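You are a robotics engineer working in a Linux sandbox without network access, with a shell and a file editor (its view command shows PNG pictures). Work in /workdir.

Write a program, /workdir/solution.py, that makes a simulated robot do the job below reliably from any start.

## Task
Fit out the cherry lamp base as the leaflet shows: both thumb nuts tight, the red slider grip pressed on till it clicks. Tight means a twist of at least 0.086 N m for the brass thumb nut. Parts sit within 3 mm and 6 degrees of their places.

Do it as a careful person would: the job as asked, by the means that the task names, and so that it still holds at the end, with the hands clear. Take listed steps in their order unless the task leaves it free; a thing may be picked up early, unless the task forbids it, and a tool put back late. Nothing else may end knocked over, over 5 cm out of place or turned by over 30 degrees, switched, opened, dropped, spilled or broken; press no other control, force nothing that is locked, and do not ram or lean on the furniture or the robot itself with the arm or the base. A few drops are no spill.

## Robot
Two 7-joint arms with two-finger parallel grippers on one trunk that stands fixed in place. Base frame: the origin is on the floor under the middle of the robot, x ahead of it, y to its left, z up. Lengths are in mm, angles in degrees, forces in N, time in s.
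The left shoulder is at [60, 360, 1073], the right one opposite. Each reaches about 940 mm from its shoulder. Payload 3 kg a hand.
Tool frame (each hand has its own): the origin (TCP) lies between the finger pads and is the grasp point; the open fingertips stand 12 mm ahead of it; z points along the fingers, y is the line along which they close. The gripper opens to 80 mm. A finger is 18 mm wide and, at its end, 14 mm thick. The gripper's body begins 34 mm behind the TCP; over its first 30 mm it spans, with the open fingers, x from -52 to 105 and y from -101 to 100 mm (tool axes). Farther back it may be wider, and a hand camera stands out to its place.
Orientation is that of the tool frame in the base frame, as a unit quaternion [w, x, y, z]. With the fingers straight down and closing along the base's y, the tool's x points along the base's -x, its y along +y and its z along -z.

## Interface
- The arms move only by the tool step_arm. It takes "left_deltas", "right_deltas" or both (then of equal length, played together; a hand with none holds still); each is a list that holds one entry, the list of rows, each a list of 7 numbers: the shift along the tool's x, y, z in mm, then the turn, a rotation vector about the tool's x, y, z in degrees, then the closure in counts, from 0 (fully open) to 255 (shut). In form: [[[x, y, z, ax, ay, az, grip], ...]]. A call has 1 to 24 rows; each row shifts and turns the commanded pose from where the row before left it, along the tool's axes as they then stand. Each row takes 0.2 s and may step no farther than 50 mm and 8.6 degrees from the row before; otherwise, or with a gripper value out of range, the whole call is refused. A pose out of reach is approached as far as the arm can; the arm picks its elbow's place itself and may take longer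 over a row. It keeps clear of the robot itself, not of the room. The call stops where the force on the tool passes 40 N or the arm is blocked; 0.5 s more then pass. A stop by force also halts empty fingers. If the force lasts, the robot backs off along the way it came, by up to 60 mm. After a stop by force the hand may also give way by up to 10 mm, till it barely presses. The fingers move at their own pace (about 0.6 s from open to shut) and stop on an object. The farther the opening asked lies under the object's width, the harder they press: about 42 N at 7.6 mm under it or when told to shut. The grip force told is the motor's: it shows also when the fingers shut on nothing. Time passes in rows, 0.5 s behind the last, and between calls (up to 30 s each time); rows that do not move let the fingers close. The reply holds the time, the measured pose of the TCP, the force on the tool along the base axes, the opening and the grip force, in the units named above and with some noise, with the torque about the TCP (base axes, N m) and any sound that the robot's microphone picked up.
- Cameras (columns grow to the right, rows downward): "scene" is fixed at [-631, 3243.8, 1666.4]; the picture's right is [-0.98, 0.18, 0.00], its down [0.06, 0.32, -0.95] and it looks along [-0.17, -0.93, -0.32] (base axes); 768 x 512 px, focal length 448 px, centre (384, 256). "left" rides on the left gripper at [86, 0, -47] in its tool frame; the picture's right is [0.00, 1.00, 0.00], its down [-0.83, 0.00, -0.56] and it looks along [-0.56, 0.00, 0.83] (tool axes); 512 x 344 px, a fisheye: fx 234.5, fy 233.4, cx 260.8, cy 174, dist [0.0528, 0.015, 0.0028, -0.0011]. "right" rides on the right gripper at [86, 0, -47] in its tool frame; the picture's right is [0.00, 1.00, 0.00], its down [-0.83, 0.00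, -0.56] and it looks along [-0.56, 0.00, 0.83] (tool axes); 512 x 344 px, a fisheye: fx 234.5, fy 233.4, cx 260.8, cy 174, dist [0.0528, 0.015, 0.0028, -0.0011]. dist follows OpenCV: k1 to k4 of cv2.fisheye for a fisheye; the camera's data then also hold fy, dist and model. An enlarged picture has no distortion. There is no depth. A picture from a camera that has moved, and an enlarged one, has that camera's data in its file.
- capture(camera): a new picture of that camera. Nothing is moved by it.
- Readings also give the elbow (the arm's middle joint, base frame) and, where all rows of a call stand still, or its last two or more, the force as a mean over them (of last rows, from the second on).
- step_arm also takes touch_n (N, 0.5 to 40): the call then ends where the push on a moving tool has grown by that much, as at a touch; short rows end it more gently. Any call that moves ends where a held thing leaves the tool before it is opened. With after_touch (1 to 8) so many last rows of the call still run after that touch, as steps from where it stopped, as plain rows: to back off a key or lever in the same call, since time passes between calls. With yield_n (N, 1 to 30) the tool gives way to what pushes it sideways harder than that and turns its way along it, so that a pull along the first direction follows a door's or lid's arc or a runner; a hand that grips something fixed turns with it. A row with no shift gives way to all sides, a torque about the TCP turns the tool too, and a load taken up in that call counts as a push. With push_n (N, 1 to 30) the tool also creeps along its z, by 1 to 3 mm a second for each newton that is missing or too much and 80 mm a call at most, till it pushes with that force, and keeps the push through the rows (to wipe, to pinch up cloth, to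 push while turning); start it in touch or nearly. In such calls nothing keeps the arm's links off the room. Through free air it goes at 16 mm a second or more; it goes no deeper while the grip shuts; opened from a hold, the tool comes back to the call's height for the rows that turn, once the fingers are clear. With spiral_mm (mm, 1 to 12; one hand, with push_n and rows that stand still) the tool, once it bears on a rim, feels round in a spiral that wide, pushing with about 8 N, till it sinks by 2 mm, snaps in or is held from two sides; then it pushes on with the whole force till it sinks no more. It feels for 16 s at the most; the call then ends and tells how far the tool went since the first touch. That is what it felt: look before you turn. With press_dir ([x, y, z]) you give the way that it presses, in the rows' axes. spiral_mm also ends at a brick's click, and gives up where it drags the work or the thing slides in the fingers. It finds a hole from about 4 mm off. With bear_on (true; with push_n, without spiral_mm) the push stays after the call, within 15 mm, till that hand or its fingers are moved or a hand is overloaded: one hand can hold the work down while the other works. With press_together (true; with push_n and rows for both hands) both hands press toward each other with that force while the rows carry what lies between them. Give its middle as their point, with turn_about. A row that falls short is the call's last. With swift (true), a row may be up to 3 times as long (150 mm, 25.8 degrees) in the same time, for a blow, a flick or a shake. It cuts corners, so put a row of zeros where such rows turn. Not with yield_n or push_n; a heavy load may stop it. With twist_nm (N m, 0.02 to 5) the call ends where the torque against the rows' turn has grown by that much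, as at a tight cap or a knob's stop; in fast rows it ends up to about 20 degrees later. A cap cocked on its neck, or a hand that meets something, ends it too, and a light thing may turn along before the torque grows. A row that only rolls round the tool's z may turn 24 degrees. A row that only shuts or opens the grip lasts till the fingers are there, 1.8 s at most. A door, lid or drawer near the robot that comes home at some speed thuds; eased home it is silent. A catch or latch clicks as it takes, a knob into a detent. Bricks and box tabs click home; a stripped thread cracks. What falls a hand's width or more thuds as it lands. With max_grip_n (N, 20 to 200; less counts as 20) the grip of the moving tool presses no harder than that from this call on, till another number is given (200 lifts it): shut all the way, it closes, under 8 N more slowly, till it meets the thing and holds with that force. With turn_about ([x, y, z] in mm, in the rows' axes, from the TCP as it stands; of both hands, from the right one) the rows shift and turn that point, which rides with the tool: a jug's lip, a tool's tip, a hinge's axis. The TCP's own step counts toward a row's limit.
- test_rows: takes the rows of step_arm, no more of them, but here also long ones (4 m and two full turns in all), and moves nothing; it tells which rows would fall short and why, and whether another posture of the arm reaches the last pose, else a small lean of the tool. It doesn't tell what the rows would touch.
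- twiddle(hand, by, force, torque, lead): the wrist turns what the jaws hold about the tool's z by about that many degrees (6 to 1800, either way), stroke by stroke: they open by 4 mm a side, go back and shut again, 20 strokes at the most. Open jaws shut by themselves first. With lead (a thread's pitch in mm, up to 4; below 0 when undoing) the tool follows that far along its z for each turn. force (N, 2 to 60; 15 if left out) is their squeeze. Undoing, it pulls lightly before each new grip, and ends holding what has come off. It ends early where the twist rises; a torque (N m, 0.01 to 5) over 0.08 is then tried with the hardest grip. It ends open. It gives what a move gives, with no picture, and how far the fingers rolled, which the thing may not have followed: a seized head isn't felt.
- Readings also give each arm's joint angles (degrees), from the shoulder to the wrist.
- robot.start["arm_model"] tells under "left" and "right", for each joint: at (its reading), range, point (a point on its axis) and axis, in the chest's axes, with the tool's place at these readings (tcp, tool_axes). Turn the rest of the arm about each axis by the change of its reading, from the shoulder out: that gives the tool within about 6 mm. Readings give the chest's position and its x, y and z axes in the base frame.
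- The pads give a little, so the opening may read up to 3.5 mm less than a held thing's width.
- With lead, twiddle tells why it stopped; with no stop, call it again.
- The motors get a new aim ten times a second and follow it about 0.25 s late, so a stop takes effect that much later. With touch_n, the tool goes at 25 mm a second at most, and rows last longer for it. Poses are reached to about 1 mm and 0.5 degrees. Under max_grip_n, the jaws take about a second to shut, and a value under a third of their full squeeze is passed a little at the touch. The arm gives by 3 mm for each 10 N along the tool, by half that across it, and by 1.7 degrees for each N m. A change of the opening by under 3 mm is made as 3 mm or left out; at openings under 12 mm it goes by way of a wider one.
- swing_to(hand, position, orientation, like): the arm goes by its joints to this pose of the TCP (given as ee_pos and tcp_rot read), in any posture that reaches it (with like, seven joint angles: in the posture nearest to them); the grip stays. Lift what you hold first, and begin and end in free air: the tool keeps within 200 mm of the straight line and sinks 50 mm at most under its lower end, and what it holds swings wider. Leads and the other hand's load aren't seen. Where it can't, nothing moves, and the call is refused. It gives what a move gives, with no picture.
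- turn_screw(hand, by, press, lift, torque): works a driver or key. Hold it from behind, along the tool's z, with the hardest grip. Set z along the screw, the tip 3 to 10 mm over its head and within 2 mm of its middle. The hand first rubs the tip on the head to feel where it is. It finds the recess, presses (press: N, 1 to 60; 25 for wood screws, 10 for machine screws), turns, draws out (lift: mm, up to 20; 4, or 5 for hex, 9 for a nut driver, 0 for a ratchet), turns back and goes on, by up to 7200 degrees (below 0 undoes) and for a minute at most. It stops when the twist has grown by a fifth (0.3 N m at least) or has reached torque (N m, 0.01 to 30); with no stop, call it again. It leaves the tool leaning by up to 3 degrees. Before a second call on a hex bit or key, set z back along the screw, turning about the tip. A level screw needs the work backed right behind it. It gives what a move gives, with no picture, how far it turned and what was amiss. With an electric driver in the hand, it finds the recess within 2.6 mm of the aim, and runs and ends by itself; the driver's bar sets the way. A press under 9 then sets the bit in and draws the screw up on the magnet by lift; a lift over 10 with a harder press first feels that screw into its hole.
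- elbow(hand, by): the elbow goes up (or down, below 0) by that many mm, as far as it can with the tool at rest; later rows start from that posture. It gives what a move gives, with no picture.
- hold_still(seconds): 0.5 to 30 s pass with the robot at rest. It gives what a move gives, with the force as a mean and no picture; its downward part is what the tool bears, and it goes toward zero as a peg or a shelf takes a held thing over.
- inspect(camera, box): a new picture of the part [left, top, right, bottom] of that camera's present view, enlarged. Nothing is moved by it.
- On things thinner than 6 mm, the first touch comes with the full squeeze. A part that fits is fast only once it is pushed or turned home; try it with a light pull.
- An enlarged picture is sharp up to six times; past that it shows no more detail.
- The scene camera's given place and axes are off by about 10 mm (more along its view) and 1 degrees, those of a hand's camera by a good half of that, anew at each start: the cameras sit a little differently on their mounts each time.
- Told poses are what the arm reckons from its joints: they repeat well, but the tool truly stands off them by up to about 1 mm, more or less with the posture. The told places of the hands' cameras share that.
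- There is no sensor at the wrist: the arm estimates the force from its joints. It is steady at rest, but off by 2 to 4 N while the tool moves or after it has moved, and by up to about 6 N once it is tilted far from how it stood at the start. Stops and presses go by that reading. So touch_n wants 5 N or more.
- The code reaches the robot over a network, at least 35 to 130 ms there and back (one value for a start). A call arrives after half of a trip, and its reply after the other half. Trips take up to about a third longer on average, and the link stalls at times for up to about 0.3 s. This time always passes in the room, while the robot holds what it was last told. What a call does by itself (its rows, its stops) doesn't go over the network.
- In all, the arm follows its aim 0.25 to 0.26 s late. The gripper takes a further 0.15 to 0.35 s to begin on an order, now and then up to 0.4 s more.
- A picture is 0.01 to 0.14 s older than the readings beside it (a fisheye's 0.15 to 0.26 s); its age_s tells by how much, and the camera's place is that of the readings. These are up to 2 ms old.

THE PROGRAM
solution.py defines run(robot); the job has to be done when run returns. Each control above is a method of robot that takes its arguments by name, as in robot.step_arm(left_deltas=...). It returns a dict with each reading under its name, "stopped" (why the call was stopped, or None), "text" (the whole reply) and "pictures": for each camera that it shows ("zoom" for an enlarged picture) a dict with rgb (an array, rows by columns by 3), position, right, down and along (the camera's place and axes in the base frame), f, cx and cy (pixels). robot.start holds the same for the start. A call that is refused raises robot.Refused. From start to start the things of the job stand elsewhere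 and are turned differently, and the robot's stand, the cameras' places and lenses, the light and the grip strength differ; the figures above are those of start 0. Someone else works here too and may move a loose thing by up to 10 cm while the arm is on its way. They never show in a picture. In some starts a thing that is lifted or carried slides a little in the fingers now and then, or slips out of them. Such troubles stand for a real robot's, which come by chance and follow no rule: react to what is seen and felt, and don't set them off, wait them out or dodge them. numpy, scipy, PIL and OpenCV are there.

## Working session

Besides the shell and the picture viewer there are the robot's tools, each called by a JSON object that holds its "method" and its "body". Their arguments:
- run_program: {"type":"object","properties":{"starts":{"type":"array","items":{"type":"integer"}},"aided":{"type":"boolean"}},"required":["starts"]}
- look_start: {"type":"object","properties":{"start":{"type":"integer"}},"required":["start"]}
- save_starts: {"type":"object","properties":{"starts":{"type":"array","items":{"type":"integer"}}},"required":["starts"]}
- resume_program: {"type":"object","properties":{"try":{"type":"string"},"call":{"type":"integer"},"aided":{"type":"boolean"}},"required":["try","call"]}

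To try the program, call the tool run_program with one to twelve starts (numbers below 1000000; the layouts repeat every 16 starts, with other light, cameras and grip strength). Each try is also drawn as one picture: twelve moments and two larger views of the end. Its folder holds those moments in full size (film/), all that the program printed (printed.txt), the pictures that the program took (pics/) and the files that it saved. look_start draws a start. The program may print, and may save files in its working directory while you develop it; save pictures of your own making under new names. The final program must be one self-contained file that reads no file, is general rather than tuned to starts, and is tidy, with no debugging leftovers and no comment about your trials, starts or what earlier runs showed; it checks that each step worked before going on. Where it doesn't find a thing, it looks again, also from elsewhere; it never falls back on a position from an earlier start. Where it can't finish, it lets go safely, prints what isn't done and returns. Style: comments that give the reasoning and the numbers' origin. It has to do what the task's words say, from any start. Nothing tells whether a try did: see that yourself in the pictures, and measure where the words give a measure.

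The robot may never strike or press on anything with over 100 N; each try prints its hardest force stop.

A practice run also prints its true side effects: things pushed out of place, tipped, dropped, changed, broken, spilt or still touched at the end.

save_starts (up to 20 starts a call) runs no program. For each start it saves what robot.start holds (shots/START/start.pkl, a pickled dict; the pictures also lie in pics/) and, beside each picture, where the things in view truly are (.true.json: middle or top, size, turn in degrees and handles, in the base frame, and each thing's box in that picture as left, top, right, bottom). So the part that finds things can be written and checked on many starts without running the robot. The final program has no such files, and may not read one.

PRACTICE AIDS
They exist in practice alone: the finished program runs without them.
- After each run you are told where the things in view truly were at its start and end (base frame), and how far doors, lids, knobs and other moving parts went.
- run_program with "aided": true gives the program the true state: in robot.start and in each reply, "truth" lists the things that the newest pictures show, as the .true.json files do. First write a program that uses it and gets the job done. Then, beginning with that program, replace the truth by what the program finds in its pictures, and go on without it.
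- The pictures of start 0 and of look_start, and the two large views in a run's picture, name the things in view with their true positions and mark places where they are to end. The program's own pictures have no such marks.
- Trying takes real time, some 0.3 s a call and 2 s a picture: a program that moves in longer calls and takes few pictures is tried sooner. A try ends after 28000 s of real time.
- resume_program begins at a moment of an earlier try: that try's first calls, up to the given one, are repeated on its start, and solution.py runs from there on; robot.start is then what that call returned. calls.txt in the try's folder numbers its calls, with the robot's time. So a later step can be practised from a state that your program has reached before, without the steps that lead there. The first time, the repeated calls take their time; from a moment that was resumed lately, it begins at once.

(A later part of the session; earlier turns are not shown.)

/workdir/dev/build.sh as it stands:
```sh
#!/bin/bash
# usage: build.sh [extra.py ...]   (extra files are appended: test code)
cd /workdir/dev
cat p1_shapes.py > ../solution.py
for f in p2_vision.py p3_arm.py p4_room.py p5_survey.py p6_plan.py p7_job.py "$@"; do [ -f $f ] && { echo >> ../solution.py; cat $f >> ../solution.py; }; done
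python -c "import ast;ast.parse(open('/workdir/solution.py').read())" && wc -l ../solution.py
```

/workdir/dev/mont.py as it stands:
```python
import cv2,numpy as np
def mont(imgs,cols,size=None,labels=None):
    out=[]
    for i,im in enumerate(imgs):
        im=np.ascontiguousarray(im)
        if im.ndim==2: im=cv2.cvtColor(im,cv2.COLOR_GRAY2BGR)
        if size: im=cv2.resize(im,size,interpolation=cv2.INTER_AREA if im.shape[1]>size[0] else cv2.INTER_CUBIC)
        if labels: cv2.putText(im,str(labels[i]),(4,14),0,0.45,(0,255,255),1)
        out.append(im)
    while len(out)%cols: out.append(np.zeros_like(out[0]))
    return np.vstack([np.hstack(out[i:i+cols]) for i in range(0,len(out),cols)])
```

```bash
cd /workdir/dev; cat p7_job.py x_log.py; cat lib.py mo.py
```

```text
# ------------------------------------------------------------------------------ handling

TOUCH = 8.0         # N; the arm's estimate of the force is off by up to 6
STEP = 1.5          # of a descent by feel
HELD_BACK = 1.5     # a free arm lands within 1 mm of its aim; held back this far, it presses with 4 N
# The fits have 0.8 to 1.2 mm of play, so these shifts in the hand's x and y cover 2 mm around the aim.
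SEARCH = ((0, 0), (1, 0), (-1, 0), (0, 1), (0, -1), (2, 0), (-2, 0), (1.3, 1.3), (-1.3, -1.3), (1.3, -1.3), (-1.3, 1.3))
# Spreads of a held part's pose about the pads: x level and along them, y from pad to pad, z up.
JUST_GRIPPED = (0.4, 0.8, 0.4, 0.4, 0.6, 1.0)
CARRIED = (0.25, 0.2, 3.0, 0.3, 4.0, 0.4)       # it can slide down or swing about the pads
SEEN = 0.32         # of a part's edges; in the right place they reach 0.4 to 0.8, elsewhere 0.25 at most
PITCH = 0.7         # of the studs' M4 thread; a nut runs down in six turns
TIGHTEN = 0.12      # N m; the task's 0.086 with room for the error of the wrist's estimate


class Job:
    """Fits the parts one after the other."""

    def __init__(self, link, parts):
        self.link, self.parts = link, parts
        self.arms = [Arm(link, name) for name in ("left", "right")]
        self.survey = Survey(self.arms, parts)
        self.room, self.base = self.survey.room, self.survey.base
        self.planner = Planner(self.survey)
        self.trying = []        # the poses of a hand that the present step counts on

    def fitted(self):
        return [part for part in self.parts if part.done]

    def off_seat(self, part, pose):
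        """How far a pose is beside the seat and over it, and by how much it is turned from it."""
        off = inv(self.base.pose @ part.seat) @ pose
        turned = tilt_of(off) if part.round else min(norm(turn_vector(axes)) for axes in (off @ part.turns)[:, :3, :3])
        return norm(off[:2, 3]), off[2, 3], turned

    def in_place(self, part, pose):
        """The task allows 3 mm and 6 degrees; the rest is for the error of the measurement."""
        beside, over, turned = self.off_seat(part, pose)
        return np.hypot(beside, over) < 2.5 and turned < 4

    # Looking

    def sight(self, arm, part):
        """Takes a close look at a part that lies free; says whether it is there."""
        view = arm.zoom_on(part.outline(12))
        pivot = frame(part.pose[:3, 3])
        seen = Pivoted(part.shape, pivot, inv(pivot) @ part.pose)
        support = Fit([view], [(seen, part.spread(LEVEL))], self.survey.bodies(part)).search()
        log('sight', part.name, round(support, 2), six(inv(pivot) @ seen.pose), view=view, bodies=[seen])
        found = Body(part.shape, seen.pose @ seen.inner)
        if support < SEEN or not self.survey.coloured_like(part, found, [view]):
            return False
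        part.pose = found.pose
        return True

    def look_at_load(self, arm, part, spread):
        """Measures how the part sits between the pads.

        One picture tells little about depth, so the fit may only move the part as it can have moved.
        """
        if not arm.holding:
            raise Trouble(f"the {part.name} has slipped out of the fingers")
        view = arm.zoom_on(Body(part.shape, arm.pose @ arm.held).outline(6), most=344)
        pads = upright(view.tool @ frame((0, 0, 8)))
        seen = Pivoted(part.shape, pads, inv(pads) @ view.tool @ arm.held)
        support = Fit([view], [(seen, part.spread(spread))]).search()
        log('load', part.name, round(support, 2), six(inv(pads) @ seen.pose), arm.opening, view=view, bodies=[seen])
        if support < SEEN:
            raise Trouble(f"the {part.name} does not sit in the fingers as it should")
        arm.hold(part, inv(view.tool) @ seen.pose @ seen.inner)

    def look_at_base(self, arm, part):
        """Measures the base from over the seat, where the arm's own errors are those of the fitting."""
        view = arm.zoom_on(self.survey.base_middle(), most=300)
        screens = self.fitted() + ([] if arm.held is None else [Body(part.shape, arm.pose @ arm.held)])
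        seen = Body(self.base.shape, self.base.pose)
        support = Fit([view], [(seen, (1, 1, 0.05, 0.02, 0.02, 0.4))], screens).refine(10)
        if support < 0.45:
            support = Fit([view], [(seen, (6, 6, 0.05, 0.02, 0.02, 3))], screens).search()
        log('base', round(support, 2), six(inv(self.base.pose) @ seen.pose), view=view, bodies=[seen], screens=screens + [seen])
        if support < SEEN:
            self.survey.stale = True
            raise Trouble("the lamp base is not where it was")
        self.survey.move_base(seen.pose)

    def look_at_stem(self, arm, part):
        """The slider's stem shares the module's play on the studs; returns where it is on the base."""
        stem = Body(stem_shape(), self.base.pose)
        view = arm.zoom_on(stem.outline(8))
        support = Fit([view], [(stem, (0.8, 0.8, 0.2, 0.02, 0.02, 0.3))], [Body(part.shape, arm.pose @ arm.held)]).search()
        log('stem', round(support, 2), six(inv(self.base.pose) @ stem.pose), view=view, bodies=[stem])
        return frame((inv(self.base.pose) @ stem.pose)[:3, 3] * (1, 1, 0) * (support > 0.4))

    def seated(self, arm, part):
        """Whether the picture shows the part in its seat."""
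        seen = Body(part.shape, self.base.pose @ part.seat)
        view = arm.zoom_on(seen.outline(8), most=344)
        others = [self.base, *self.fitted()]
        support = Fit([view], [(seen, part.spread((0.7, 0.7, 2, 1.5, 1.5, 1.5)))], others).search()
        log('check', part.name, round(support, 2), six(inv(self.base.pose @ part.seat) @ seen.pose), self.survey.coloured_like(part, seen, [view]), view=view, bodies=[seen], screens=others + [seen])
        return support > SEEN and self.in_place(part, seen.pose)

    # Moving

    def rise(self, arm, by=HOVER):
        """Draws the hand up, the first stretch with care: what it holds may be hooked on something."""
        start = arm.pose
        stopped = arm.line(backed(start, 14), 5, touch_n=1.5 * TOUCH) or arm.line(backed(start, by), 12)
        if stopped:
            self.let_go(arm)
            raise Trouble(f"the {arm.name} hand was stopped on its way up: {stopped}")

    def feel_down(self, arm, goal, mouth):
        """Lowers the hand to `goal`, the last stretch step by step; returns how far above it stuck.

        The told pose shows a touch far sooner than the estimated force. Above `mouth` the hand is
        still free, and its aim is corrected by what it missed the last step by.
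        """
        up = upright(goal)[:3, 2]

        def over():
            return (arm.pose - goal)[:3, 3] @ up
        heights = np.arange(0, mouth + 2.5 * STEP, STEP)[::-1]
        if over() < heights[0] + 25 or not arm.line(backed(goal, heights[0] + 20), 12, touch_n=TOUCH):
            arm.line(backed(goal, heights[0] + STEP), 5, touch_n=TOUCH)
        bias = np.zeros(3)
        for height in heights:
            if over() > height + STEP + HELD_BACK or (arm.held is not None and not arm.holding):
                break
            if height + STEP > mouth:
                bias -= 0.5 * ((arm.pose - goal)[:3, 3] - over() * up)
            arm.line(frame(bias) @ backed(goal, height))
        log('down', (arm.pose - goal)[:3, 3].round(1), arm.reading('force'))
        return over()

    def let_go(self, arm):
        arm.open_to(jaws_for(arm.opening))
        arm.hold(None, None)

    def hover(self, arm, hand, width):
        """Brings an empty hand over a pose, open for a part of that width."""
        self.room.update(self.survey.bodies())
        self.room.park(self.room.other(arm))
        arm.open_to(jaws_for(width))
        self.room.travel(arm, hand, HOVER)

    def approach(self, part):
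        """Brings a hand over the part, wherever that lies by now. Returns the way planned for it."""
        for _ in range(4):
            self.survey.locate(part)
            way = self.planner.plan(part)
            part.pose = way.pose
            self.trying = [way.pose @ way.grasp.tool]
            self.hover(way.arm, way.pose @ way.grasp.tool, way.grasp.width)
            if not self.sight(way.arm, part):
                part.misses.append(part.pose[:3, 3])
                part.pose = None
            elif norm((part.pose - way.pose)[:3, 3]) < 3:
                return way
        raise Trouble(f"the {part.name} is never where it was seen")

    def pick(self, part):
        way = self.approach(part)
        arm, grasp, pose = way.arm, way.grasp, part.pose
        part.pose, part.left_at = None, pose[:3, 3]
        short = self.feel_down(arm, pose @ grasp.tool, 0)
        if short > 2:
            raise Trouble(f"the fingers landed {short:.0f} mm too high at the {part.name}")
        arm.open_to(0, max_grip_n=part.squeeze)
        log('closed', arm.opening, grasp.width, arm.reading('grasp_force'))
        if abs(arm.opening - grasp.width + 1) > 3:      # the pads give a little
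            raise Trouble(f"the fingers closed to {arm.opening:.1f} mm on the {part.name}, not to {grasp.width}")
        held = inv(arm.pose) @ pose
        held[1, 3] -= apply(held, grasp.tool[:3, 3])[1]     # the closing fingers have centred it
        arm.gripped = arm.opening
        arm.hold(part, held)
        self.look_at_load(arm, part, JUST_GRIPPED)
        self.room.update(self.survey.bodies())
        self.rise(arm)
        return way

    def carry(self, arm, part, goal):
        """Brings the part in the hand over `goal`."""
        self.trying = [goal @ inv(arm.held)]
        self.room.travel(arm, goal @ inv(arm.held), HOVER)

    def put_down(self, arm, part, goal):
        short = self.feel_down(arm, raised(goal @ inv(arm.held), -0.3), 3)
        level = arm.holding and short < 2 and tilt_of(goal) < 6
        part.pose = flat(*goal[:2, 3], BENCH_Z, yaw_of(goal)) if level else None
        self.let_go(arm)
        self.rise(arm)

    def bring(self, part):
        """Gets the part over its seat. Returns the arm, and the pose on the base to lower it to."""
        for _ in range(4):
            way = self.pick(part)
            on_base = inv(self.base.pose) @ way.goal
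            self.carry(way.arm, part, way.goal)
            self.look_at_load(way.arm, part, CARRIED)
            if way.final:
                self.look_at_base(way.arm, part)
                return way.arm, on_base
            self.put_down(way.arm, part, way.goal)
        raise Trouble(f"no grasp on the {part.name} leaves room at its seat")

    def insert(self, arm, part, on_base, taken):
        """Lowers the part till `taken` says that it has gone in, trying round about the aim."""
        for x, y in SEARCH:
            hand = self.base.pose @ on_base @ inv(arm.held)
            across = hand[:3, 1]
            if taken(frame(x * np.cross(across, (0, 0, 1)) + y * across) @ hand):
                return
            arm.line(raised(arm.pose, 6), 3)
            self.look_at_load(arm, part, CARRIED)       # the touch may have tipped it
        raise Trouble(f"the {part.name} does not go into its place")

    # The three kinds of fitting

    def lay_in(self, arm, part, on_base):
        self.insert(arm, part, on_base, lambda hand: self.feel_down(arm, hand, part.mouth - part.drop) < 2.2)
        self.let_go(arm)

    def screw_on(self, arm, part, on_base):
        def caught(hand):
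            """Turns the nut on the stud's tip. Once the thread has taken it, it resists a light pull."""
            start, end = (raised(hand, -1.7) @ arm.held @ flat(0, 0, 0, yaw) @ inv(arm.held) for yaw in (60, -60))
            self.feel_down(arm, start, 1.7)     # the arm's give makes 4 N of the 1.7 mm
            arm.line(end)
            touch = arm.pose
            arm.line(raised(touch, 3), 2)       # about 5 N; at 11 the base begins to tip
            lifted = (arm.pose - touch)[2, 3]
            log('pull', round(lifted, 1), arm.reading('force'))
            if lifted < 1.2:
                arm.line(raised(end, 1.7))
            return lifted < 1.2
        self.insert(arm, part, on_base, caught)
        arm.twiddle(90, 15)
        arm.hold(None, None)
        self.run_down(arm, part, part.mouth - PITCH / 2)

    def run_down(self, arm, part, over):
        """Screws down a nut that stands `over` its seat between the open fingers, and tightens it."""
        # The tool's axis is the stud's, so that the strokes don't drag the base about, and
        # the fingertips are 4 mm up the nut, so that they will pass over the insert.
        seat = self.base.pose @ part.seat
        self.feel_down(arm, hand_down(seat[:3, 3] + (0, 0, over + 4 + 12), yaw_of(arm.aim @ hand_down((0, 0, 0)))), 0)
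        due, stops = over / PITCH * 360, 0
        # The twist is a noisy estimate. Two stops count once the turns are made, four in a row before.
        while stops < (2 if due < 180 else 4):
            if due < -3 * 360:
                raise Trouble(f"the {part.name} turns on without getting tight")
            rolled, stopped = arm.twiddle(*((min(720, due - 120), 15) if due > 240 else (240, 40)))
            log('twiddle', rolled, stopped, (arm.pose - seat)[:3, 3].round(1), round(due - rolled))
            if stopped and "twist" not in stopped:
                raise Trouble(f"the {part.name} was lost while turning it: {stopped}")
            due -= max(rolled, 10)
            stops = stops + 1 if stopped else stops * (due < 180)
        # A last stroke with the hardest grip: the pads only slip at well over the twist asked for.
        arm.open_to(0, max_grip_n=part.squeeze)
        arm.rows([(0, 0, 0, 0, 0, 4)] * 8)
        log('stroke', arm.opening, arm.reading('grasp_force'))
        self.let_go(arm)

    def press(self, arm):
        """Pushes straight down till the click; push fits go home under 25 N or less."""
        start = arm.pose
        for depth in np.arange(2, 23, 2):       # the arm gives by 1 mm for each 1.7 N
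            if self.link.clicked or arm.reading("force")[2] > 32 or arm.line(raised(start, -depth), 1):
                break
        log('press', depth, self.link.clicked, arm.reading('force'), (arm.pose - start)[:3, 3].round(1))
        arm.line(start, 5)

    def snap_on(self, arm, part, on_base):
        on_base = self.look_at_stem(arm, part) @ on_base
        self.link.clicked = False
        self.insert(arm, part, on_base, lambda hand: self.feel_down(arm, raised(hand, 1.5), part.mouth - 1.5) < 2)
        self.press(arm)
        self.let_go(arm)
        if not self.link.clicked:       # it has slid up between the pads
            self.rise(arm, 25)
            self.press_on_top(arm, part)

    def press_on_top(self, arm, part):
        """Presses the grip home with the tips of the shut fingers, which stand over it."""
        arm.open_to(0)
        top = apply(self.base.pose @ part.seat, (0, 0, part.height + 12))
        self.feel_down(arm, hand_down(top, yaw_of(arm.aim @ hand_down((0, 0, 0)))), part.mouth)
        self.press(arm)
        if not self.link.clicked:
            raise Trouble(f"the {part.name} has not clicked")

    def go_on_with(self, part, over):
        """Finishes a nut or the grip that is found on its stud or stem already. Returns the arm."""
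        way = self.planner.endings(part)[0]
        self.trying = [way.goal @ way.grasp.tool]
        self.hover(way.arm, way.goal @ way.grasp.tool, way.grasp.width)
        part.pose = None
        if part.name == "thumb nut":
            self.run_down(way.arm, part, np.clip(over, 0, part.mouth))
        elif not self.link.clicked:
            self.press_on_top(way.arm, part)
        return way.arm

    def fit(self, part):
        self.survey.locate(part)
        finish = {"thumb nut": self.screw_on, "slider grip": self.snap_on}.get(part.name)
        beside, over, turned = self.off_seat(part, part.pose)
        if not finish and self.in_place(part, part.pose):
            return
        if finish and beside < 2 and over < part.mouth + 1 and turned < 10:
            arm = self.go_on_with(part, over)
        else:
            arm, on_base = self.bring(part)
            (finish or self.lay_in)(arm, part, on_base)
        part.left_at = apply(self.base.pose, part.seat[:3, 3])
        self.rise(arm)
        if not self.seated(arm, part):
            raise Trouble(f"the {part.name} is not seen to sit in its place")

    def free_hands(self, part):
        """After a setback: sets down what a hand still holds, and lifts the hands clear."""
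        for arm in self.arms:
            if arm.holding:
                if arm.pose[2, 3] < HIGH - 60:
                    self.rise(arm, 50)
                goal = self.planner.resting_place(arm, part)
                self.carry(arm, part, goal)
                self.put_down(arm, part, goal)
            elif arm.pose[2, 3] < HIGH - 60:
                self.let_go(arm)
                self.rise(arm)
            arm.hold(None, None)

    def work(self):
        """Returns at the first part that will not go on, since the later ones would cover its place."""
        for part in self.parts:
            self.link.clicked = False
            for attempts_left in range(6, -1, -1):
                try:
                    self.free_hands(part)
                    if attempts_left:
                        self.fit(part)
                        part.pose, part.done = self.base.pose @ part.seat, True
                        checkpoint(self, part.name)
                        break
                except Trouble as trouble:
                    print(f"Setback: {trouble}.")
                    checkpoint(self, f'TROUBLE {trouble}')
                    self.planner.shunned += self.trying
                    self.trying = []
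            if not part.done:
                return
            self.planner.shunned = []

    def leave(self):
        """Clears the hands from the work. A part for which no place was found is let go just over what is below."""
        for arm in self.arms:
            if arm.holding:
                arm.line(raised(arm.pose, BENCH_Z - arm.pose[2, 3]), 5, touch_n=TOUCH)
                self.let_go(arm)
                self.rise(arm)
        self.room.update(self.survey.bodies())
        for arm in self.arms:
            self.room.park(arm)


def run(robot):
    parts = kit()
    try:
        job = Job(Link(robot), parts)
        job.work()
        job.leave()
    except Trouble as trouble:
        print(f"Stopped: {trouble}.")
    missing = [part.name for part in parts if not part.done]
    print(f"Not done: {', '.join(missing)}." if missing else "The lamp base is fitted out.")

# ---- development logging
import pickle
np.set_printoptions(suppress=True,linewidth=200,precision=2)
LOG={'n':0,'link':None}
def six(p): return np.r_[p[:3,3],turn_vector(p[:3,:3])].round(2)
def log(*a,view=None,bodies=(),screens=None):
    if view is not None:
        LOG['n']+=1; k=1
        im=np.ascontiguousarray((255*(view.rgb[...,::-1]/255)**0.7).astype(np.uint8))
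        for b in bodies:
            p=apply(b.pose,b.edges(view.pose[:3,3])); p=p[view.sees(p[:,::2],bodies if screens is None else screens).all(1)]
            for q in view.project(p): cv2.polylines(im,[(q[1:4]*16).astype(np.int32)],False,(0,255,0),1,cv2.LINE_AA,4)
        cv2.imwrite(f"o{LOG['n']:03d}_{a[0]}.jpg",im[::-1,::-1])
        pickle.dump(dict(data=view.data,opening=view.opening,error=view.arm.camera_error,mount=view.arm.camera_mount,poses=[b.pose for b in bodies],what=a[:2]),open(f"o{LOG['n']:03d}_{a[0]}.pkl",'wb'))
        a=a+(f"#{LOG['n']}",)
    with open('log.txt','a') as f: print(f"[{LOG['link'].last['clock']:.0f} c{LOG['link'].calls}]" if LOG['link'] else '',*a,file=f)
_call=Link.call
def _logged(self,tool,**k):
    LOG['link']=self; self.calls=getattr(self,'calls',0)+1
    r=_call(self,tool,**k)
    t=r.get('text','')
    if r.get('heard'): log('   HEARD:',r['heard'])
    if r.get('stopped') and 'twist' not in r['stopped']: log('   STOP:',tool,r['stopped'][:90])
    return r
Link.call=_logged

class _P(pickle.Pickler):
    def persistent_id(self,o):
        if LOG['link'] is not None and o is LOG['link'].robot: return ('robot',)
        if isinstance(o,type) and globals().get(o.__name__) is o and o.__module__==Link.__module__: return ('g',o.__name__)
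        if type(o).__name__=='function' and o.__module__==Link.__module__: return ('f',o.__name__)
        return None
def checkpoint(job,name=''):
    with open(f"state_c{job.link.calls}.pkl",'wb') as f: _P(f).dump(job)
    log('checkpoint',name)
def restore(robot,path):
    class U(pickle.Unpickler):
        def persistent_load(self,p):
            return robot if p[0]=='robot' else globals().get(p[1])
    job=U(open(path,'rb')).load()
    for old,new in zip(job.parts,kit()):
        keep={k:getattr(old,k) for k in ('pose','done','misses') if hasattr(old,k)}
        old.__class__=new.__class__; old.__dict__.update(new.__dict__); old.__dict__.update(keep)
    job.link.last=robot.start; LOG['link']=job.link
    return job
import pickle,numpy as np,sys,cv2,glob,subprocess
sys.path.insert(0,'/workdir/dev')
from mont import mont
src=''.join(open('/workdir/dev/'+f).read()+'\n' for f in ('p1_shapes.py','p2_vision.py','p3_arm.py','p4_room.py','p5_survey.py','p6_plan.py','p7_job.py','x_log.py'))
__name__='sol'
exec(compile(src,'sol','exec'),globals())
class R: start=None
def overlay(view,bodies,screens=None):
    im=np.ascontiguousarray((255*(view.rgb[...,::-1]/255)**0.7).astype(np.uint8))
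    for b in bodies:
        p=apply(b.pose,b.edges(view.pose[:3,3])); p=p[view.sees(p[:,::2],bodies if screens is None else screens).all(1)]
        for q in view.project(p): cv2.polylines(im,[(q[1:4]*16).astype(np.int32)],False,(0,255,0),1,cv2.LINE_AA,4)
    return im[::-1,::-1]
class A: pass
def lv(run,n):
    f=glob.glob(f'/workdir/runs/{run:03d}_*/o{n:03d}_*.pkl')[0]; d=pickle.load(open(f,'rb'))
    a=A(); a.camera_error=d['error']; a.camera_mount=d['mount']
    return View(d['data'],a,d['opening']),d
log=lambda *a,**k:print(*a)
import sys,glob,cv2
from mont import mont
fs=[]
for a in sys.argv[1:]:
    r,s,ns=a.split(':')
    fs+=[glob.glob(f'/workdir/runs/{int(r):03d}_start{s}/o{int(n):03d}_*.jpg')[0] for n in ns.split(',')]
cols=4 if len(fs)>6 else 3
cv2.imwrite('/workdir/dev/v.png',mont([cv2.imread(f) for f in fs],cols,(380,380) if cols==4 else (480,480),[f.split('/')[-2][4:]+' '+f.split('/')[-1][:-4] for f in fs]))
```

```bash
cd /workdir/dev; ./build.sh x_log.py
```

```text
2122 ../solution.py
```

{"method": "run_program", "body": {"starts": [16,18]}}

```text
start 16: the program ran to its end; ended at 1040 s after 540 calls; force stops 0; side effects: none; picture: runs/034_start16/film.png
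truly, at the start (base frame, mm): cherry lamp base middle [742.0, -187.0, 785.0], turned -95.0 degrees; pocket liner middle [785.0, 135.0, 753.0], turned 161.0 degrees; dimmer module middle [673.0, 109.0, 760.0], turned 5.0 degrees; dimmer insert middle [632.0, 46.0, 745.0], turned 11.0 degrees; stepped switch plate middle [790.0, -407.0, 756.0], turned -2.0 degrees; pierced dome middle [568.0, -483.0, 758.0], turned -151.0 degrees; brass thumb nut middle [695.0, 16.0, 745.0], turned 157.0 degrees; brass thumb nut middle [543.0, -110.0, 745.0], turned -111.0 degrees; slider grip middle [609.0, -392.0, 746.0], turned -12.0 degrees; dusting brush middle [662.0, 160.0, 775.0], turned -90.0 degrees; small buffing block middle [587.0, 200.0, 758.0], turned -84.0 degrees; filler wax stick middle [652.0, 220.0, 771.0], turned -90.0 degrees; sealed polish flask middle [712.0, 215.0, 776.0], turned -90.0 degrees; sealed wax pot middle [787.0, 210.0, 757.0], turned -90.0 degrees; care caddy middle [711.0, 375.0, 755.0], turned -90.0 degrees
truly, at the end (base frame, mm): cherry lamp base middle [741.0, -188.0, 785.0], turned -95.0 degrees; pocket liner middle [715.0, -186.0, 769.0], turned 85.0 degrees; dimmer module middle [714.0, -187.0, 783.0], turned -95.0 degrees; dimmer insert middle [714.0, -187.0, 791.0], turned 85.0 degrees; stepped switch plate middle [715.0, -186.0, 790.0], turned 85.0 degrees; pierced dome middle [791.0, -192.0, 804.0], turned -70.0 degrees; brass thumb nut middle [711.0, -232.0, 799.0], turned -73.0 degrees; brass thumb nut middle [719.0, -140.0, 799.0], turned -64.0 degrees; slider grip middle [714.0, -187.0, 804.0], turned 85.0 degrees
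Setback: the dimmer module does not sit in the fingers as it should.
Setback: the slider grip does not sit in the fingers as it should.
The lamp base is fitted out.

start 18: the program crashed; ended at 154 s after 110 calls; force stops 0; side effects: none; picture: runs/034_start18/film.png
truly, at the start (base frame, mm): cherry lamp base middle [811.0, -231.0, 785.0], turned -83.0 degrees; pocket liner middle [844.0, 46.0, 753.0], turned 101.0 degrees; dimmer module middle [623.0, 6.0, 760.0], turned 74.0 degrees; dimmer insert middle [589.0, -130.0, 745.0], turned -35.0 degrees; stepped switch plate middle [792.0, -462.0, 756.0], turned 0.0 degrees; pierced dome middle [568.0, -324.0, 758.0], turned 24.0 degrees; brass thumb nut middle [639.0, -194.0, 745.0], turned 15.0 degrees; brass thumb nut middle [656.0, -454.0, 745.0], turned -132.0 degrees; slider grip middle [625.0, -496.0, 746.0], turned 99.0 degrees; dusting brush middle [662.0, 110.0, 775.0], turned -90.0 degrees; small buffing block middle [587.0, 150.0, 758.0], turned -84.0 degrees; filler wax stick middle [652.0, 170.0, 771.0], turned -90.0 degrees; sealed polish flask middle [712.0, 165.0, 776.0], turned -90.0 degrees; sealed wax pot middle [787.0, 160.0, 757.0], turned -90.0 degrees
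truly, at the end (base frame, mm): cherry lamp base middle [811.0, -231.0, 785.0], turned -83.0 degrees; pocket liner middle [722.0, -37.0, 753.0], turned 45.0 degrees; dimmer module middle [623.0, 6.0, 760.0], turned 74.0 degrees; dimmer insert middle [589.0, -130.0, 745.0], turned -35.0 degrees; stepped switch plate middle [792.0, -462.0, 756.0], turned 0.0 degrees; pierced dome middle [568.0, -324.0, 758.0], turned 24.0 degrees; brass thumb nut middle [639.0, -194.0, 745.0], turned 15.0 degrees; brass thumb nut middle [656.0, -454.0, 745.0], turned -132.0 degrees; slider grip middle [625.0, -496.0, 746.0], turned 99.0 degrees; dusting brush middle [662.0, 110.0, 775.0], turned -90.0 degrees; leaflet middle [1021.0, -240.0, 873.0], turned -90.0 degrees; sealed wax pot middle [787.0, 160.0, 757.0], turned -90.0 degrees; sealed polish flask middle [712.0, 165.0, 776.0], turned -90.0 degrees; filler wax stick middle [652.0, 170.0, 771.0], turned -90.0 degrees; small buffing block middle [587.0, 150.0, 758.0], turned -84.0 degrees; care caddy middle [711.0, 325.0, 755.0], turned -90.0 degrees
Setback: the right arm was stopped on its way: stopped (right hand): the held thing left the tool; the commanded pose is now the measured one.
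Traceback (most recent call last):
  File "solution.py", line 2070, in run
    job.work()
    ~~~~~~~~^^
  File "solution.py", line 2041, in work
    self.fit(part)
    ~~~~~~~~^^^^^^
  File "solution.py", line 2004, in fit
    self.survey.locate(part)
    ~~~~~~~~~~~~~~~~~~^^^^^^
  File "solution.py", line 1535, in locate
    self.hunt(part, part.left_at)
    ~~~~~~~~~^^^^^^^^^^^^^^^^^^^^
  File "solution.py", line 1521, in hunt
    for pose in Hunt(views, part.shape, known).search(places, ground):
                ~~~~^^^^^^^^^^^^^^^^^^^^^^^^^^
  File "solution.py", line 687, in __init__
    pieces = apply(body.pose, body.edges(view.pose[:3, 3]))
  File "solution.py", line 57, in apply
    return np.asarray(points, float) @ pose[:3, :3].T + pose[:3, 3]
           ~~~~~~~~~~~~~~~~~~~~~~~~~~^~~~~~~~~~~~~~~~
ValueError: matmul: Input operand 1 has a mismatch in its core dimension 0, with gufunc signature (n?,k),(k,m?)->(n?,m?) (size 3 is different from 0)
```

```bash
cd /workdir; cat runs/034_start16/log.txt; cat runs/034_start18/log.txt
```

```text
[58 c53] found switch plate 1.05@[ 790.3 -408.6  752.5] 0.74@[ 801.3 -413.1  740.3]
[58 c53] found dimmer module 1.14@[673.7 108.4 740.3]
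[58 c53] found pocket liner 1.29@[785.6 134.6 740.4] 0.70@[800.  129.6 740.5]
[58 c53] found dimmer insert 1.47@[631.9  44.9 740.5] 0.80@[621.3  42.8 740.5]
[58 c53] found pierced dome 0.93@[ 568.2 -483.9  740.4]
[58 c53] found slider grip 1.20@[ 608.9 -393.4  740.4] 0.88@[ 900.2 -358.4  740.4]
[58 c53] found thumb nut 1.12@[ 543.5 -110.8  740.5] 0.98@[696.   14.5 740.5]
[58 c53] found thumb nut 0.98@[696.   14.5 740.5]
[58 c53] plan pocket liner left merit 8.7 w 42.6 cost 0.0 at [ 0.  0. 30.] leans 0 0 yaws -19 165 clear [ 5. 12.] elbow [0. 0.] to (array([743.,  51.]), 0)
[88 c58] sight pocket liner 0.48 [-0.19  0.85  0.04 -0.    0.    0.13] #1
[94 c63] down [0.  0.8 0.4] [0.7, -0.7, 1.3]
[96 c64] closed 41.8 42.6 27.4
[97 c66] load pocket liner 0.54 [ 0.16  0.02 -0.05 -0.01 -0.   -0.05] 41.8 #2
[107 c72] load pocket liner 0.5 [-0.05  0.02  0.03  0.01 -0.14  0.01] 41.8 #3
[115 c79] down [0.3 0.3 0.6] [0.4, -0.4, 1.4]
[120 c82] plan pocket liner right merit 10.9 w 42.6 cost 0.0 at [ 0.  0. 30.] leans 0 0 yaws -15 85 clear [12.  3.] elbow [0. 0.] to seat
[133 c88] sight pocket liner 0.5 [ 1.78 -1.31 -0.01  0.   -0.    0.15] #4
[139 c93] down [-0.7  0.1  0.3] [0.9, -0.8, 1.5]
[141 c94] closed 41.8 42.6 27.1
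[142 c96] load pocket liner 0.5 [ 0.16 -0.24  0.    0.06  0.21 -0.26] 41.8 #5
[150 c101] load pocket liner 0.59 [ 0.13  0.07  0.09  0.01 -0.37 -0.02] 41.8 #6
[150 c102] base 0.64 [ 0.06  0.09 -0.01 -0.    0.    0.04] #7
[166 c118] down [-0.2  0.4  0.2] [0.8, 2.7, 2.3]
[171 c123] check pocket liner 0.4 [-0.06 -0.35  0.53  0.11 -0.56 -0.19] True #8
[171 c123] checkpoint pocket liner
[171 c123] plan dimmer module left merit 8.5 w 56.0 cost 0.0 at [ 0.  0. 36.] leans 0 0 yaws -85 90 clear [12. 12.] elbow [  0. -25.] to (array([602., -59.]), 0)
[188 c128] sight dimmer module 0.62 [-0.35  0.75  0.17 -0.    0.    0.09] #9
[194 c133] down [-0.1 -0.3 -0.5] [-0.3, -0.9, 0.7]
[196 c134] closed 56.1 56.0 27.1
[197 c136] load dimmer module 0.29 [-0.04 -0.07  0.31  0.02 -0.08 -0.2 ] 56.1 #10
[197 c136] checkpoint TROUBLE the dimmer module does not sit in the fingers as it should
[211 c146] down [ 0.2 -0.1  0.5] [1.3, -0.8, 0.7]
[215 c149] plan dimmer module left merit 8.4 w 56.0 cost 0.0 at [ 0.  0. 36.] leans 0 0 yaws 0 90 clear [12. 12.] elbow [  0. -25.] to (array([602., -59.]), 0)
[225 c153] sight dimmer module 0.68 [-0.11 -0.22  0.18 -0.   -0.   -0.27] #11
[232 c158] down [ 0.1 -0.1  0.2] [-0.7, -0.1, 0.3]
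[234 c159] closed 56.1 56.0 27.3
[235 c161] load dimmer module 0.54 [ 0.05 -0.06  0.29 -0.02  0.18  0.19] 56.1 #12
[243 c167] load dimmer module 0.65 [ 0.04  0.07 -2.65 -0.11  0.27 -0.05] 55.8 #13
[251 c174] down [0.1 0.3 0.8] [0.8, -0.7, 2.0]
[256 c177] plan dimmer module right merit 10.9 w 24.1 cost 0.0 at [ 0.  0. 36.] leans 0 0 yaws 0 85 clear [12.  3.] elbow [0. 0.] to seat
[266 c183] sight dimmer module 0.69 [ 0.61 -1.64  0.12  0.   -0.01 -0.35] #14
[273 c188] down [-0.5  0.5  0.1] [1.9, 0.4, 0.1]
[274 c189] closed 24.5 24.1 27.2
[275 c191] load dimmer module 0.63 [-0.19 -0.21  0.31  0.01 -0.16  0.07] 24.5 #15
[283 c196] load dimmer module 0.67 [ 0.1   0.01 -0.15  0.03  0.01 -0.2 ] 24.5 #16
[283 c197] base 0.72 [-0.24 -0.05 -0.   -0.   -0.   -0.05] #17
[300 c215] down [-0.3 -0.3  1.9] [-0.5, -1.8, 4.5]
[306 c220] check dimmer module 0.63 [ 0.31 -0.1  -0.11  0.15 -0.17 -0.07] True #18
[306 c220] checkpoint dimmer module
[306 c220] plan dimmer insert right merit 10.9 w 34.4 cost 0.0 at [ 0.  0. 14.] leans 0 0 yaws 11 85 clear [12.  3.] elbow [0. 0.] to seat
[312 c224] sight dimmer insert 0.8 [ 0.77 -0.15  0.19  0.   -0.    0.03] #19
[318 c229] down [ 0.2 -0.1 -0.4] [-0.7, -1.2, -0.7]
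[320 c230] closed 33.7 34.4 26.7
[321 c232] load dimmer insert 0.74 [-0.04 -0.23  0.15  0.01 -0.22 -0.04] 33.7 #20
[328 c237] load dimmer insert 0.8 [ 0.    0.07  0.18  0.04  0.38 -0.01] 33.7 #21
[328 c238] base 0.74 [ 0.19  0.08 -0.   -0.    0.   -0.01] #22
[340 c250] down [-0.1 -0.1  0.4] [2.9, -2.0, 2.6]
[346 c255] check dimmer insert 0.8 [ 0.56 -1.02  0.22  0.12 -0.02  0.1 ] True #23
[346 c255] checkpoint dimmer insert
[346 c255] plan switch plate right merit 10.9 w 61.5 cost 0.0 at [ 0.  0. 15.] leans 0 0 yaws -2 85 clear [12.  3.] elbow [0. 0.] to seat
[352 c259] sight switch plate 0.71 [-0.36  0.33 -0.01 -0.   -0.01  0.05] #24
[358 c264] down [0.7 0.2 0.2] [1.1, -0.5, 0.6]
[360 c265] closed 61.5 61.5 27.4
[361 c267] load switch plate 0.65 [ 0.27 -0.13  0.34  0.02 -0.19 -0.03] 61.5 #25
[369 c273] load switch plate 0.58 [-0.03  0.06 -2.58  0.01  0.11 -0.02] 61.5 #26
[369 c274] base 0.67 [-0.05 -0.36 -0.01 -0.    0.    0.04] #27
[378 c282] down [ 0.2 -0.6 10.6] [-0.2, -1.9, 3.7]
[380 c285] load switch plate 0.56 [0.02 0.03 0.   0.01 0.1  0.01] 61.5 #28
[388 c294] down [ 0.6 -0.1  7.7] [2.4, -0.2, 1.9]
[391 c297] load switch plate 0.56 [-0.11  0.06  0.6  -0.04  3.48 -0.13] 61.5 #29
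[402 c310] down [0.2 0.2 0.5] [2.2, -2.2, 1.6]
[407 c315] check switch plate 0.68 [ 0.39  0.15 -0.31 -0.06  0.09  0.15] True #30
[407 c315] checkpoint switch plate
[407 c315] plan thumb nut right merit 14.4 w 15.8 cost 0.0 at [ 0.  0. 13.] leans 0 0 yaws 0 -5 clear [12. 12.] elbow [0. 0.] to seat
[414 c319] sight thumb nut 0.74 [ 0.71 -0.12  0.02  0.   -0.   -0.  ] #31
[420 c324] down [-0.1 -0.   0. ] [1.7, 0.4, 0.8]
[422 c325] closed 14.6 15.8 26.8
[423 c327] load thumb nut 0.86 [ 0.2  -0.17  0.32  0.01 -0.    0.  ] 14.6 #32
[429 c332] load thumb nut 0.88 [ 0.   -0.01  0.02 -0.   -0.19 -0.  ] 14.6 #33
[429 c333] base 0.61 [-0.09  0.02  0.    0.   -0.   -0.11] #34
[437 c339] down [-0.5 -0.   1.9] [-4.3, -0.4, 3.3]
[443 c341] pull 0.0 [4.6, -0.8, -8.8]
[460 c347] down [ 0.1 -0.   0.1] [2.1, -0.7, 0.6]
[509 c348] twiddle 720.0 None [-0.8  0.7 19.5] 1260
[558 c349] twiddle 720.0 None [-0.8  0.1 19. ] 540
[594 c350] twiddle 420.0 None [-1.3 -0.1 17.9] 120
[608 c351] twiddle 64.0 the twist at the wrist rose to the torque asked for [-0.8 -0.4 17.8] 56
[621 c352] twiddle 1.0 the twist at the wrist rose to the torque asked for [-0.8 -0.5 17.7] 55
[624 c354] stroke 14.6 27.0
[630 c359] check thumb nut 0.74 [ 0.16 -0.95  0.69  1.19 -0.2  -0.  ] True #35
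[630 c359] checkpoint thumb nut
[630 c359] plan thumb nut right merit 14.4 w 15.8 cost 0.0 at [ 0.  0. 13.] leans 0 0 yaws -45 -5 clear [12. 12.] elbow [0. 0.] to seat
[635 c363] sight thumb nut 0.64 [ 0.15 -0.16  0.07 -0.    0.    0.  ] #36
[642 c368] down [ 0.  -0.  -0.4] [0.3, -1.7, 1.9]
[643 c369] closed 15.0 15.8 26.8
[645 c371] load thumb nut 0.86 [ 0.13 -0.14  0.21  0.    0.02 -0.  ] 15.0 #37
[651 c376] load thumb nut 0.9 [ 0.01 -0.03 -0.01  0.    0.1  -0.  ] 15.0 #38
[651 c377] base 0.63 [ 0.27 -0.7  -0.   -0.   -0.    0.29] #39
[659 c383] down [0.1 0.4 2.7] [1.1, -1.1, 3.4]
[665 c385] pull 3.4 [2.2, -0.4, -0.2]
[668 c388] load thumb nut 0.66 [ 0.02 -0.06  2.2   0.    1.64 -0.  ] 15.0 #40
[674 c391] down [-0.3  0.4  4.8] [2.8, 0.4, 3.9]
[680 c393] pull 4.6 [1.4, -0.6, -2.4]
[683 c396] load thumb nut 0.71 [ 0.01 -0.03 -0.01  0.01  2.15  0.  ] 15.0 #41
[690 c400] down [0.4 0.2 4.4] [0.8, -0.6, 4.2]
[696 c402] pull 3.2 [1.9, -0.4, -0.4]
[699 c405] load thumb nut 0.72 [ 0.01 -0.02  0.01 -0.    1.69  0.  ] 15.3 #42
[705 c408] down [-0.6 -0.2  4.5] [-1.0, 0.9, 4.4]
[711 c410] pull 3.2 [1.3, 0.2, -0.5]
[714 c413] load thumb nut 0.71 [ 0.01  0.01  0.05 -0.01  1.58 -0.  ] 15.3 #43
[721 c417] down [-0.2 -1.7  3.3] [-3.9, -9.1, 7.1]
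[727 c419] pull 0.1 [2.7, 0.8, -2.6]
[747 c425] down [-0.1 -0.3  0.4] [0.9, -0.7, -0.2]
[796 c426] twiddle 720.0 None [ 0.3 -0.6 20.1] 1260
[844 c427] twiddle 720.0 None [ 0.1 -0.3 19.6] 540
[882 c428] twiddle 420.0 None [ 0.  -0.7 18.4] 120
[896 c429] twiddle 64.0 the twist at the wrist rose to the torque asked for [ 0.1 -1.1 18.3] 56
[908 c430] twiddle 1.0 the twist at the wrist rose to the torque asked for [ 0.3 -1.3 18.2] 55
[911 c432] stroke 14.6 27.1
[917 c437] check thumb nut 0.72 [ 0.24 -0.32  1.53  0.31 -0.06 -0.  ] True #44
[917 c437] checkpoint thumb nut
[917 c437] plan slider grip right merit 14.0 w 26.7 cost 0.0 at [ 0.  0. 14.] leans 0 0 yaws -12 85 clear [ 8. 12.] elbow [0. 0.] to seat
[923 c441] sight slider grip 0.6 [-0.38 -0.19 -0.08 -0.   -0.    0.51] #45
[930 c446] down [-0.1 -0.2  0. ] [0.4, -0.2, 0.5]
[931 c447] closed 26.5 26.7 26.5
[932 c449] load slider grip 0.29 [ 0.02  0.    0.09  0.01 -0.13 -0.04] 26.5 #46
[932 c449] checkpoint TROUBLE the slider grip does not sit in the fingers as it should
[944 c459] down [ 0.1 -0.4  0.1] [0.8, 0.0, 2.1]
[949 c462] plan slider grip right merit 14.2 w 26.7 cost 0.0 at [ 0.  0. 14.] leans 0 0 yaws 0 85 clear [12. 12.] elbow [0. 0.] to seat
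[952 c466] sight slider grip 0.61 [ 0.34 -0.75 -0.    0.   -0.    0.03] #47
[959 c471] down [-0.1  0.1 -0.1] [0.6, -0.7, 1.5]
[960 c472] closed 26.5 26.7 27.2
[961 c474] load slider grip 0.42 [ 0.07  0.    0.22 -0.02 -0.02  0.07] 26.5 #48
[968 c479] load slider grip 0.58 [ 0.04  0.   -0.06 -0.   -0.04  0.  ] 26.5 #49
[968 c480] base 0.72 [ 0.86  0.03 -0.   -0.    0.   -0.1 ] #50
[968 c481] stem 0.87 [ 0.93  0.08 -0.04 -0.    0.    0.  ] #51
[977 c489] down [-0.4  0.2  0.6] [0.0, 1.3, 0.5]
[985 c496]    HEARD: snap
[985 c496] press 16 True [-9.4, -0.7, 23.7] [ 0.2  0.3 -1.9]
[992 c502] check slider grip 0.75 [ 0.26 -0.66 -0.97  0.44  0.27 -0.05] True #52
[992 c502] checkpoint slider grip
[992 c502] plan pierced dome right merit 11.7 w 47.2 cost 0.0 at [-1.  0. 21.] leans 5 5 yaws -90 -5 clear [12.  8.] elbow [-25.   0.] to seat
[1001 c507] sight pierced dome 0.57 [-0.16 -0.16  0.17  0.    0.    0.  ] #53
[1008 c512] down [-0.1 -0.   0.1] [-1.0, -0.8, 0.8]
[1009 c513] closed 46.6 47.2 27.1
[1011 c515] load pierced dome 0.69 [-0.44 -0.15  0.17  0.04 -0.1  -0.  ] 46.6 #54
[1019 c521] load pierced dome 0.65 [-0.14 -0.03 -0.12  0.03 -0.26  0.  ] 46.6 #55
[1019 c522] base 0.6 [ 0.16  0.07  0.    0.   -0.    0.03] #56
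[1031 c534] down [ 0.4 -0.   0.4] [1.0, -1.0, 1.2]
[1036 c539] check pierced dome 0.56 [-0.09  0.2   0.39  0.06 -0.11  0.  ] True #57
[1036 c539] checkpoint pierced dome
[57 c53] found switch plate 0.99@[ 792.5 -461.6  752.1] 0.72@[ 800.5 -465.2  740.3]
[57 c53] found dimmer module 1.17@[622.9   6.2 740.4]
[57 c53] found pocket liner 1.26@[844.2  46.3 740.2] 0.67@[841.8  59.4 740.2]
[57 c53] found dimmer insert 1.51@[ 588.4 -130.5  740.6] 0.82@[ 597.2 -136.8  740.6]
[57 c53] found pierced dome 1.05@[ 568.4 -324.1  740.3]
[57 c53] found slider grip 1.06@[ 625.5 -496.   740.3]
[57 c53] found thumb nut 1.01@[ 639.4 -194.1  740.3] 0.95@[ 656.5 -454.4  740.2]
[57 c53] found thumb nut 0.95@[ 656.5 -454.4  740.2]
[57 c53] plan pocket liner left merit 8.4 w 67.0 cost 0.0 at [-0. -2. 32.] leans 17 17 yaws 11 0 clear [12. 12.] elbow [0. 0.] to (array([752.,  13.]), 0)
[85 c58] sight pocket liner 0.44 [-0.21 -1.2  -0.12 -0.   -0.    0.4 ] #1
[91 c63] down [-0.3  0.3 -0. ] [0.2, -0.2, 1.0]
[93 c64] closed 65.8 67.0 25.8
[94 c66] load pocket liner 0.54 [ 0.57 -0.05  0.83  0.03  0.39  0.01] 65.8 #2
[100 c71] load pocket liner 0.61 [ 0.07 -0.01  0.01  0.02  0.05  0.03] 65.8 #3
[108 c78] down [-0.1 -0.   0.8] [1.3, 1.3, 1.1]
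[112 c81] plan pocket liner right merit 10.9 w 42.6 cost 0.0 at [ 0.  0. 30.] leans 0 0 yaws 90 -83 clear [12.  3.] elbow [0. 0.] to seat
[121 c86] sight pocket liner 0.54 [ 0.25  1.13 -0.2  -0.01 -0.   -0.17] #4
[127 c91] down [ 0.  -0.   0.9] [0.3, -0.6, 1.9]
[129 c92] closed 41.8 42.6 25.8
[130 c94] load pocket liner 0.44 [ 0.43 -0.18  0.23  0.   -0.07 -0.1 ] 41.8 #5
[136 c97]    STOP: swing_to stopped (right hand): the held thing left the tool; the commanded pose is now the measured
[136 c97] checkpoint TROUBLE the right arm was stopped on its way: stopped (right hand): the held thing left the tool; the commanded pose is now the measured one
```

```bash
cd /workdir/dev; python mo.py 34:16:10,12,46,48,34,39,38,40,44,27,26,28
```

```text
(no output)
```

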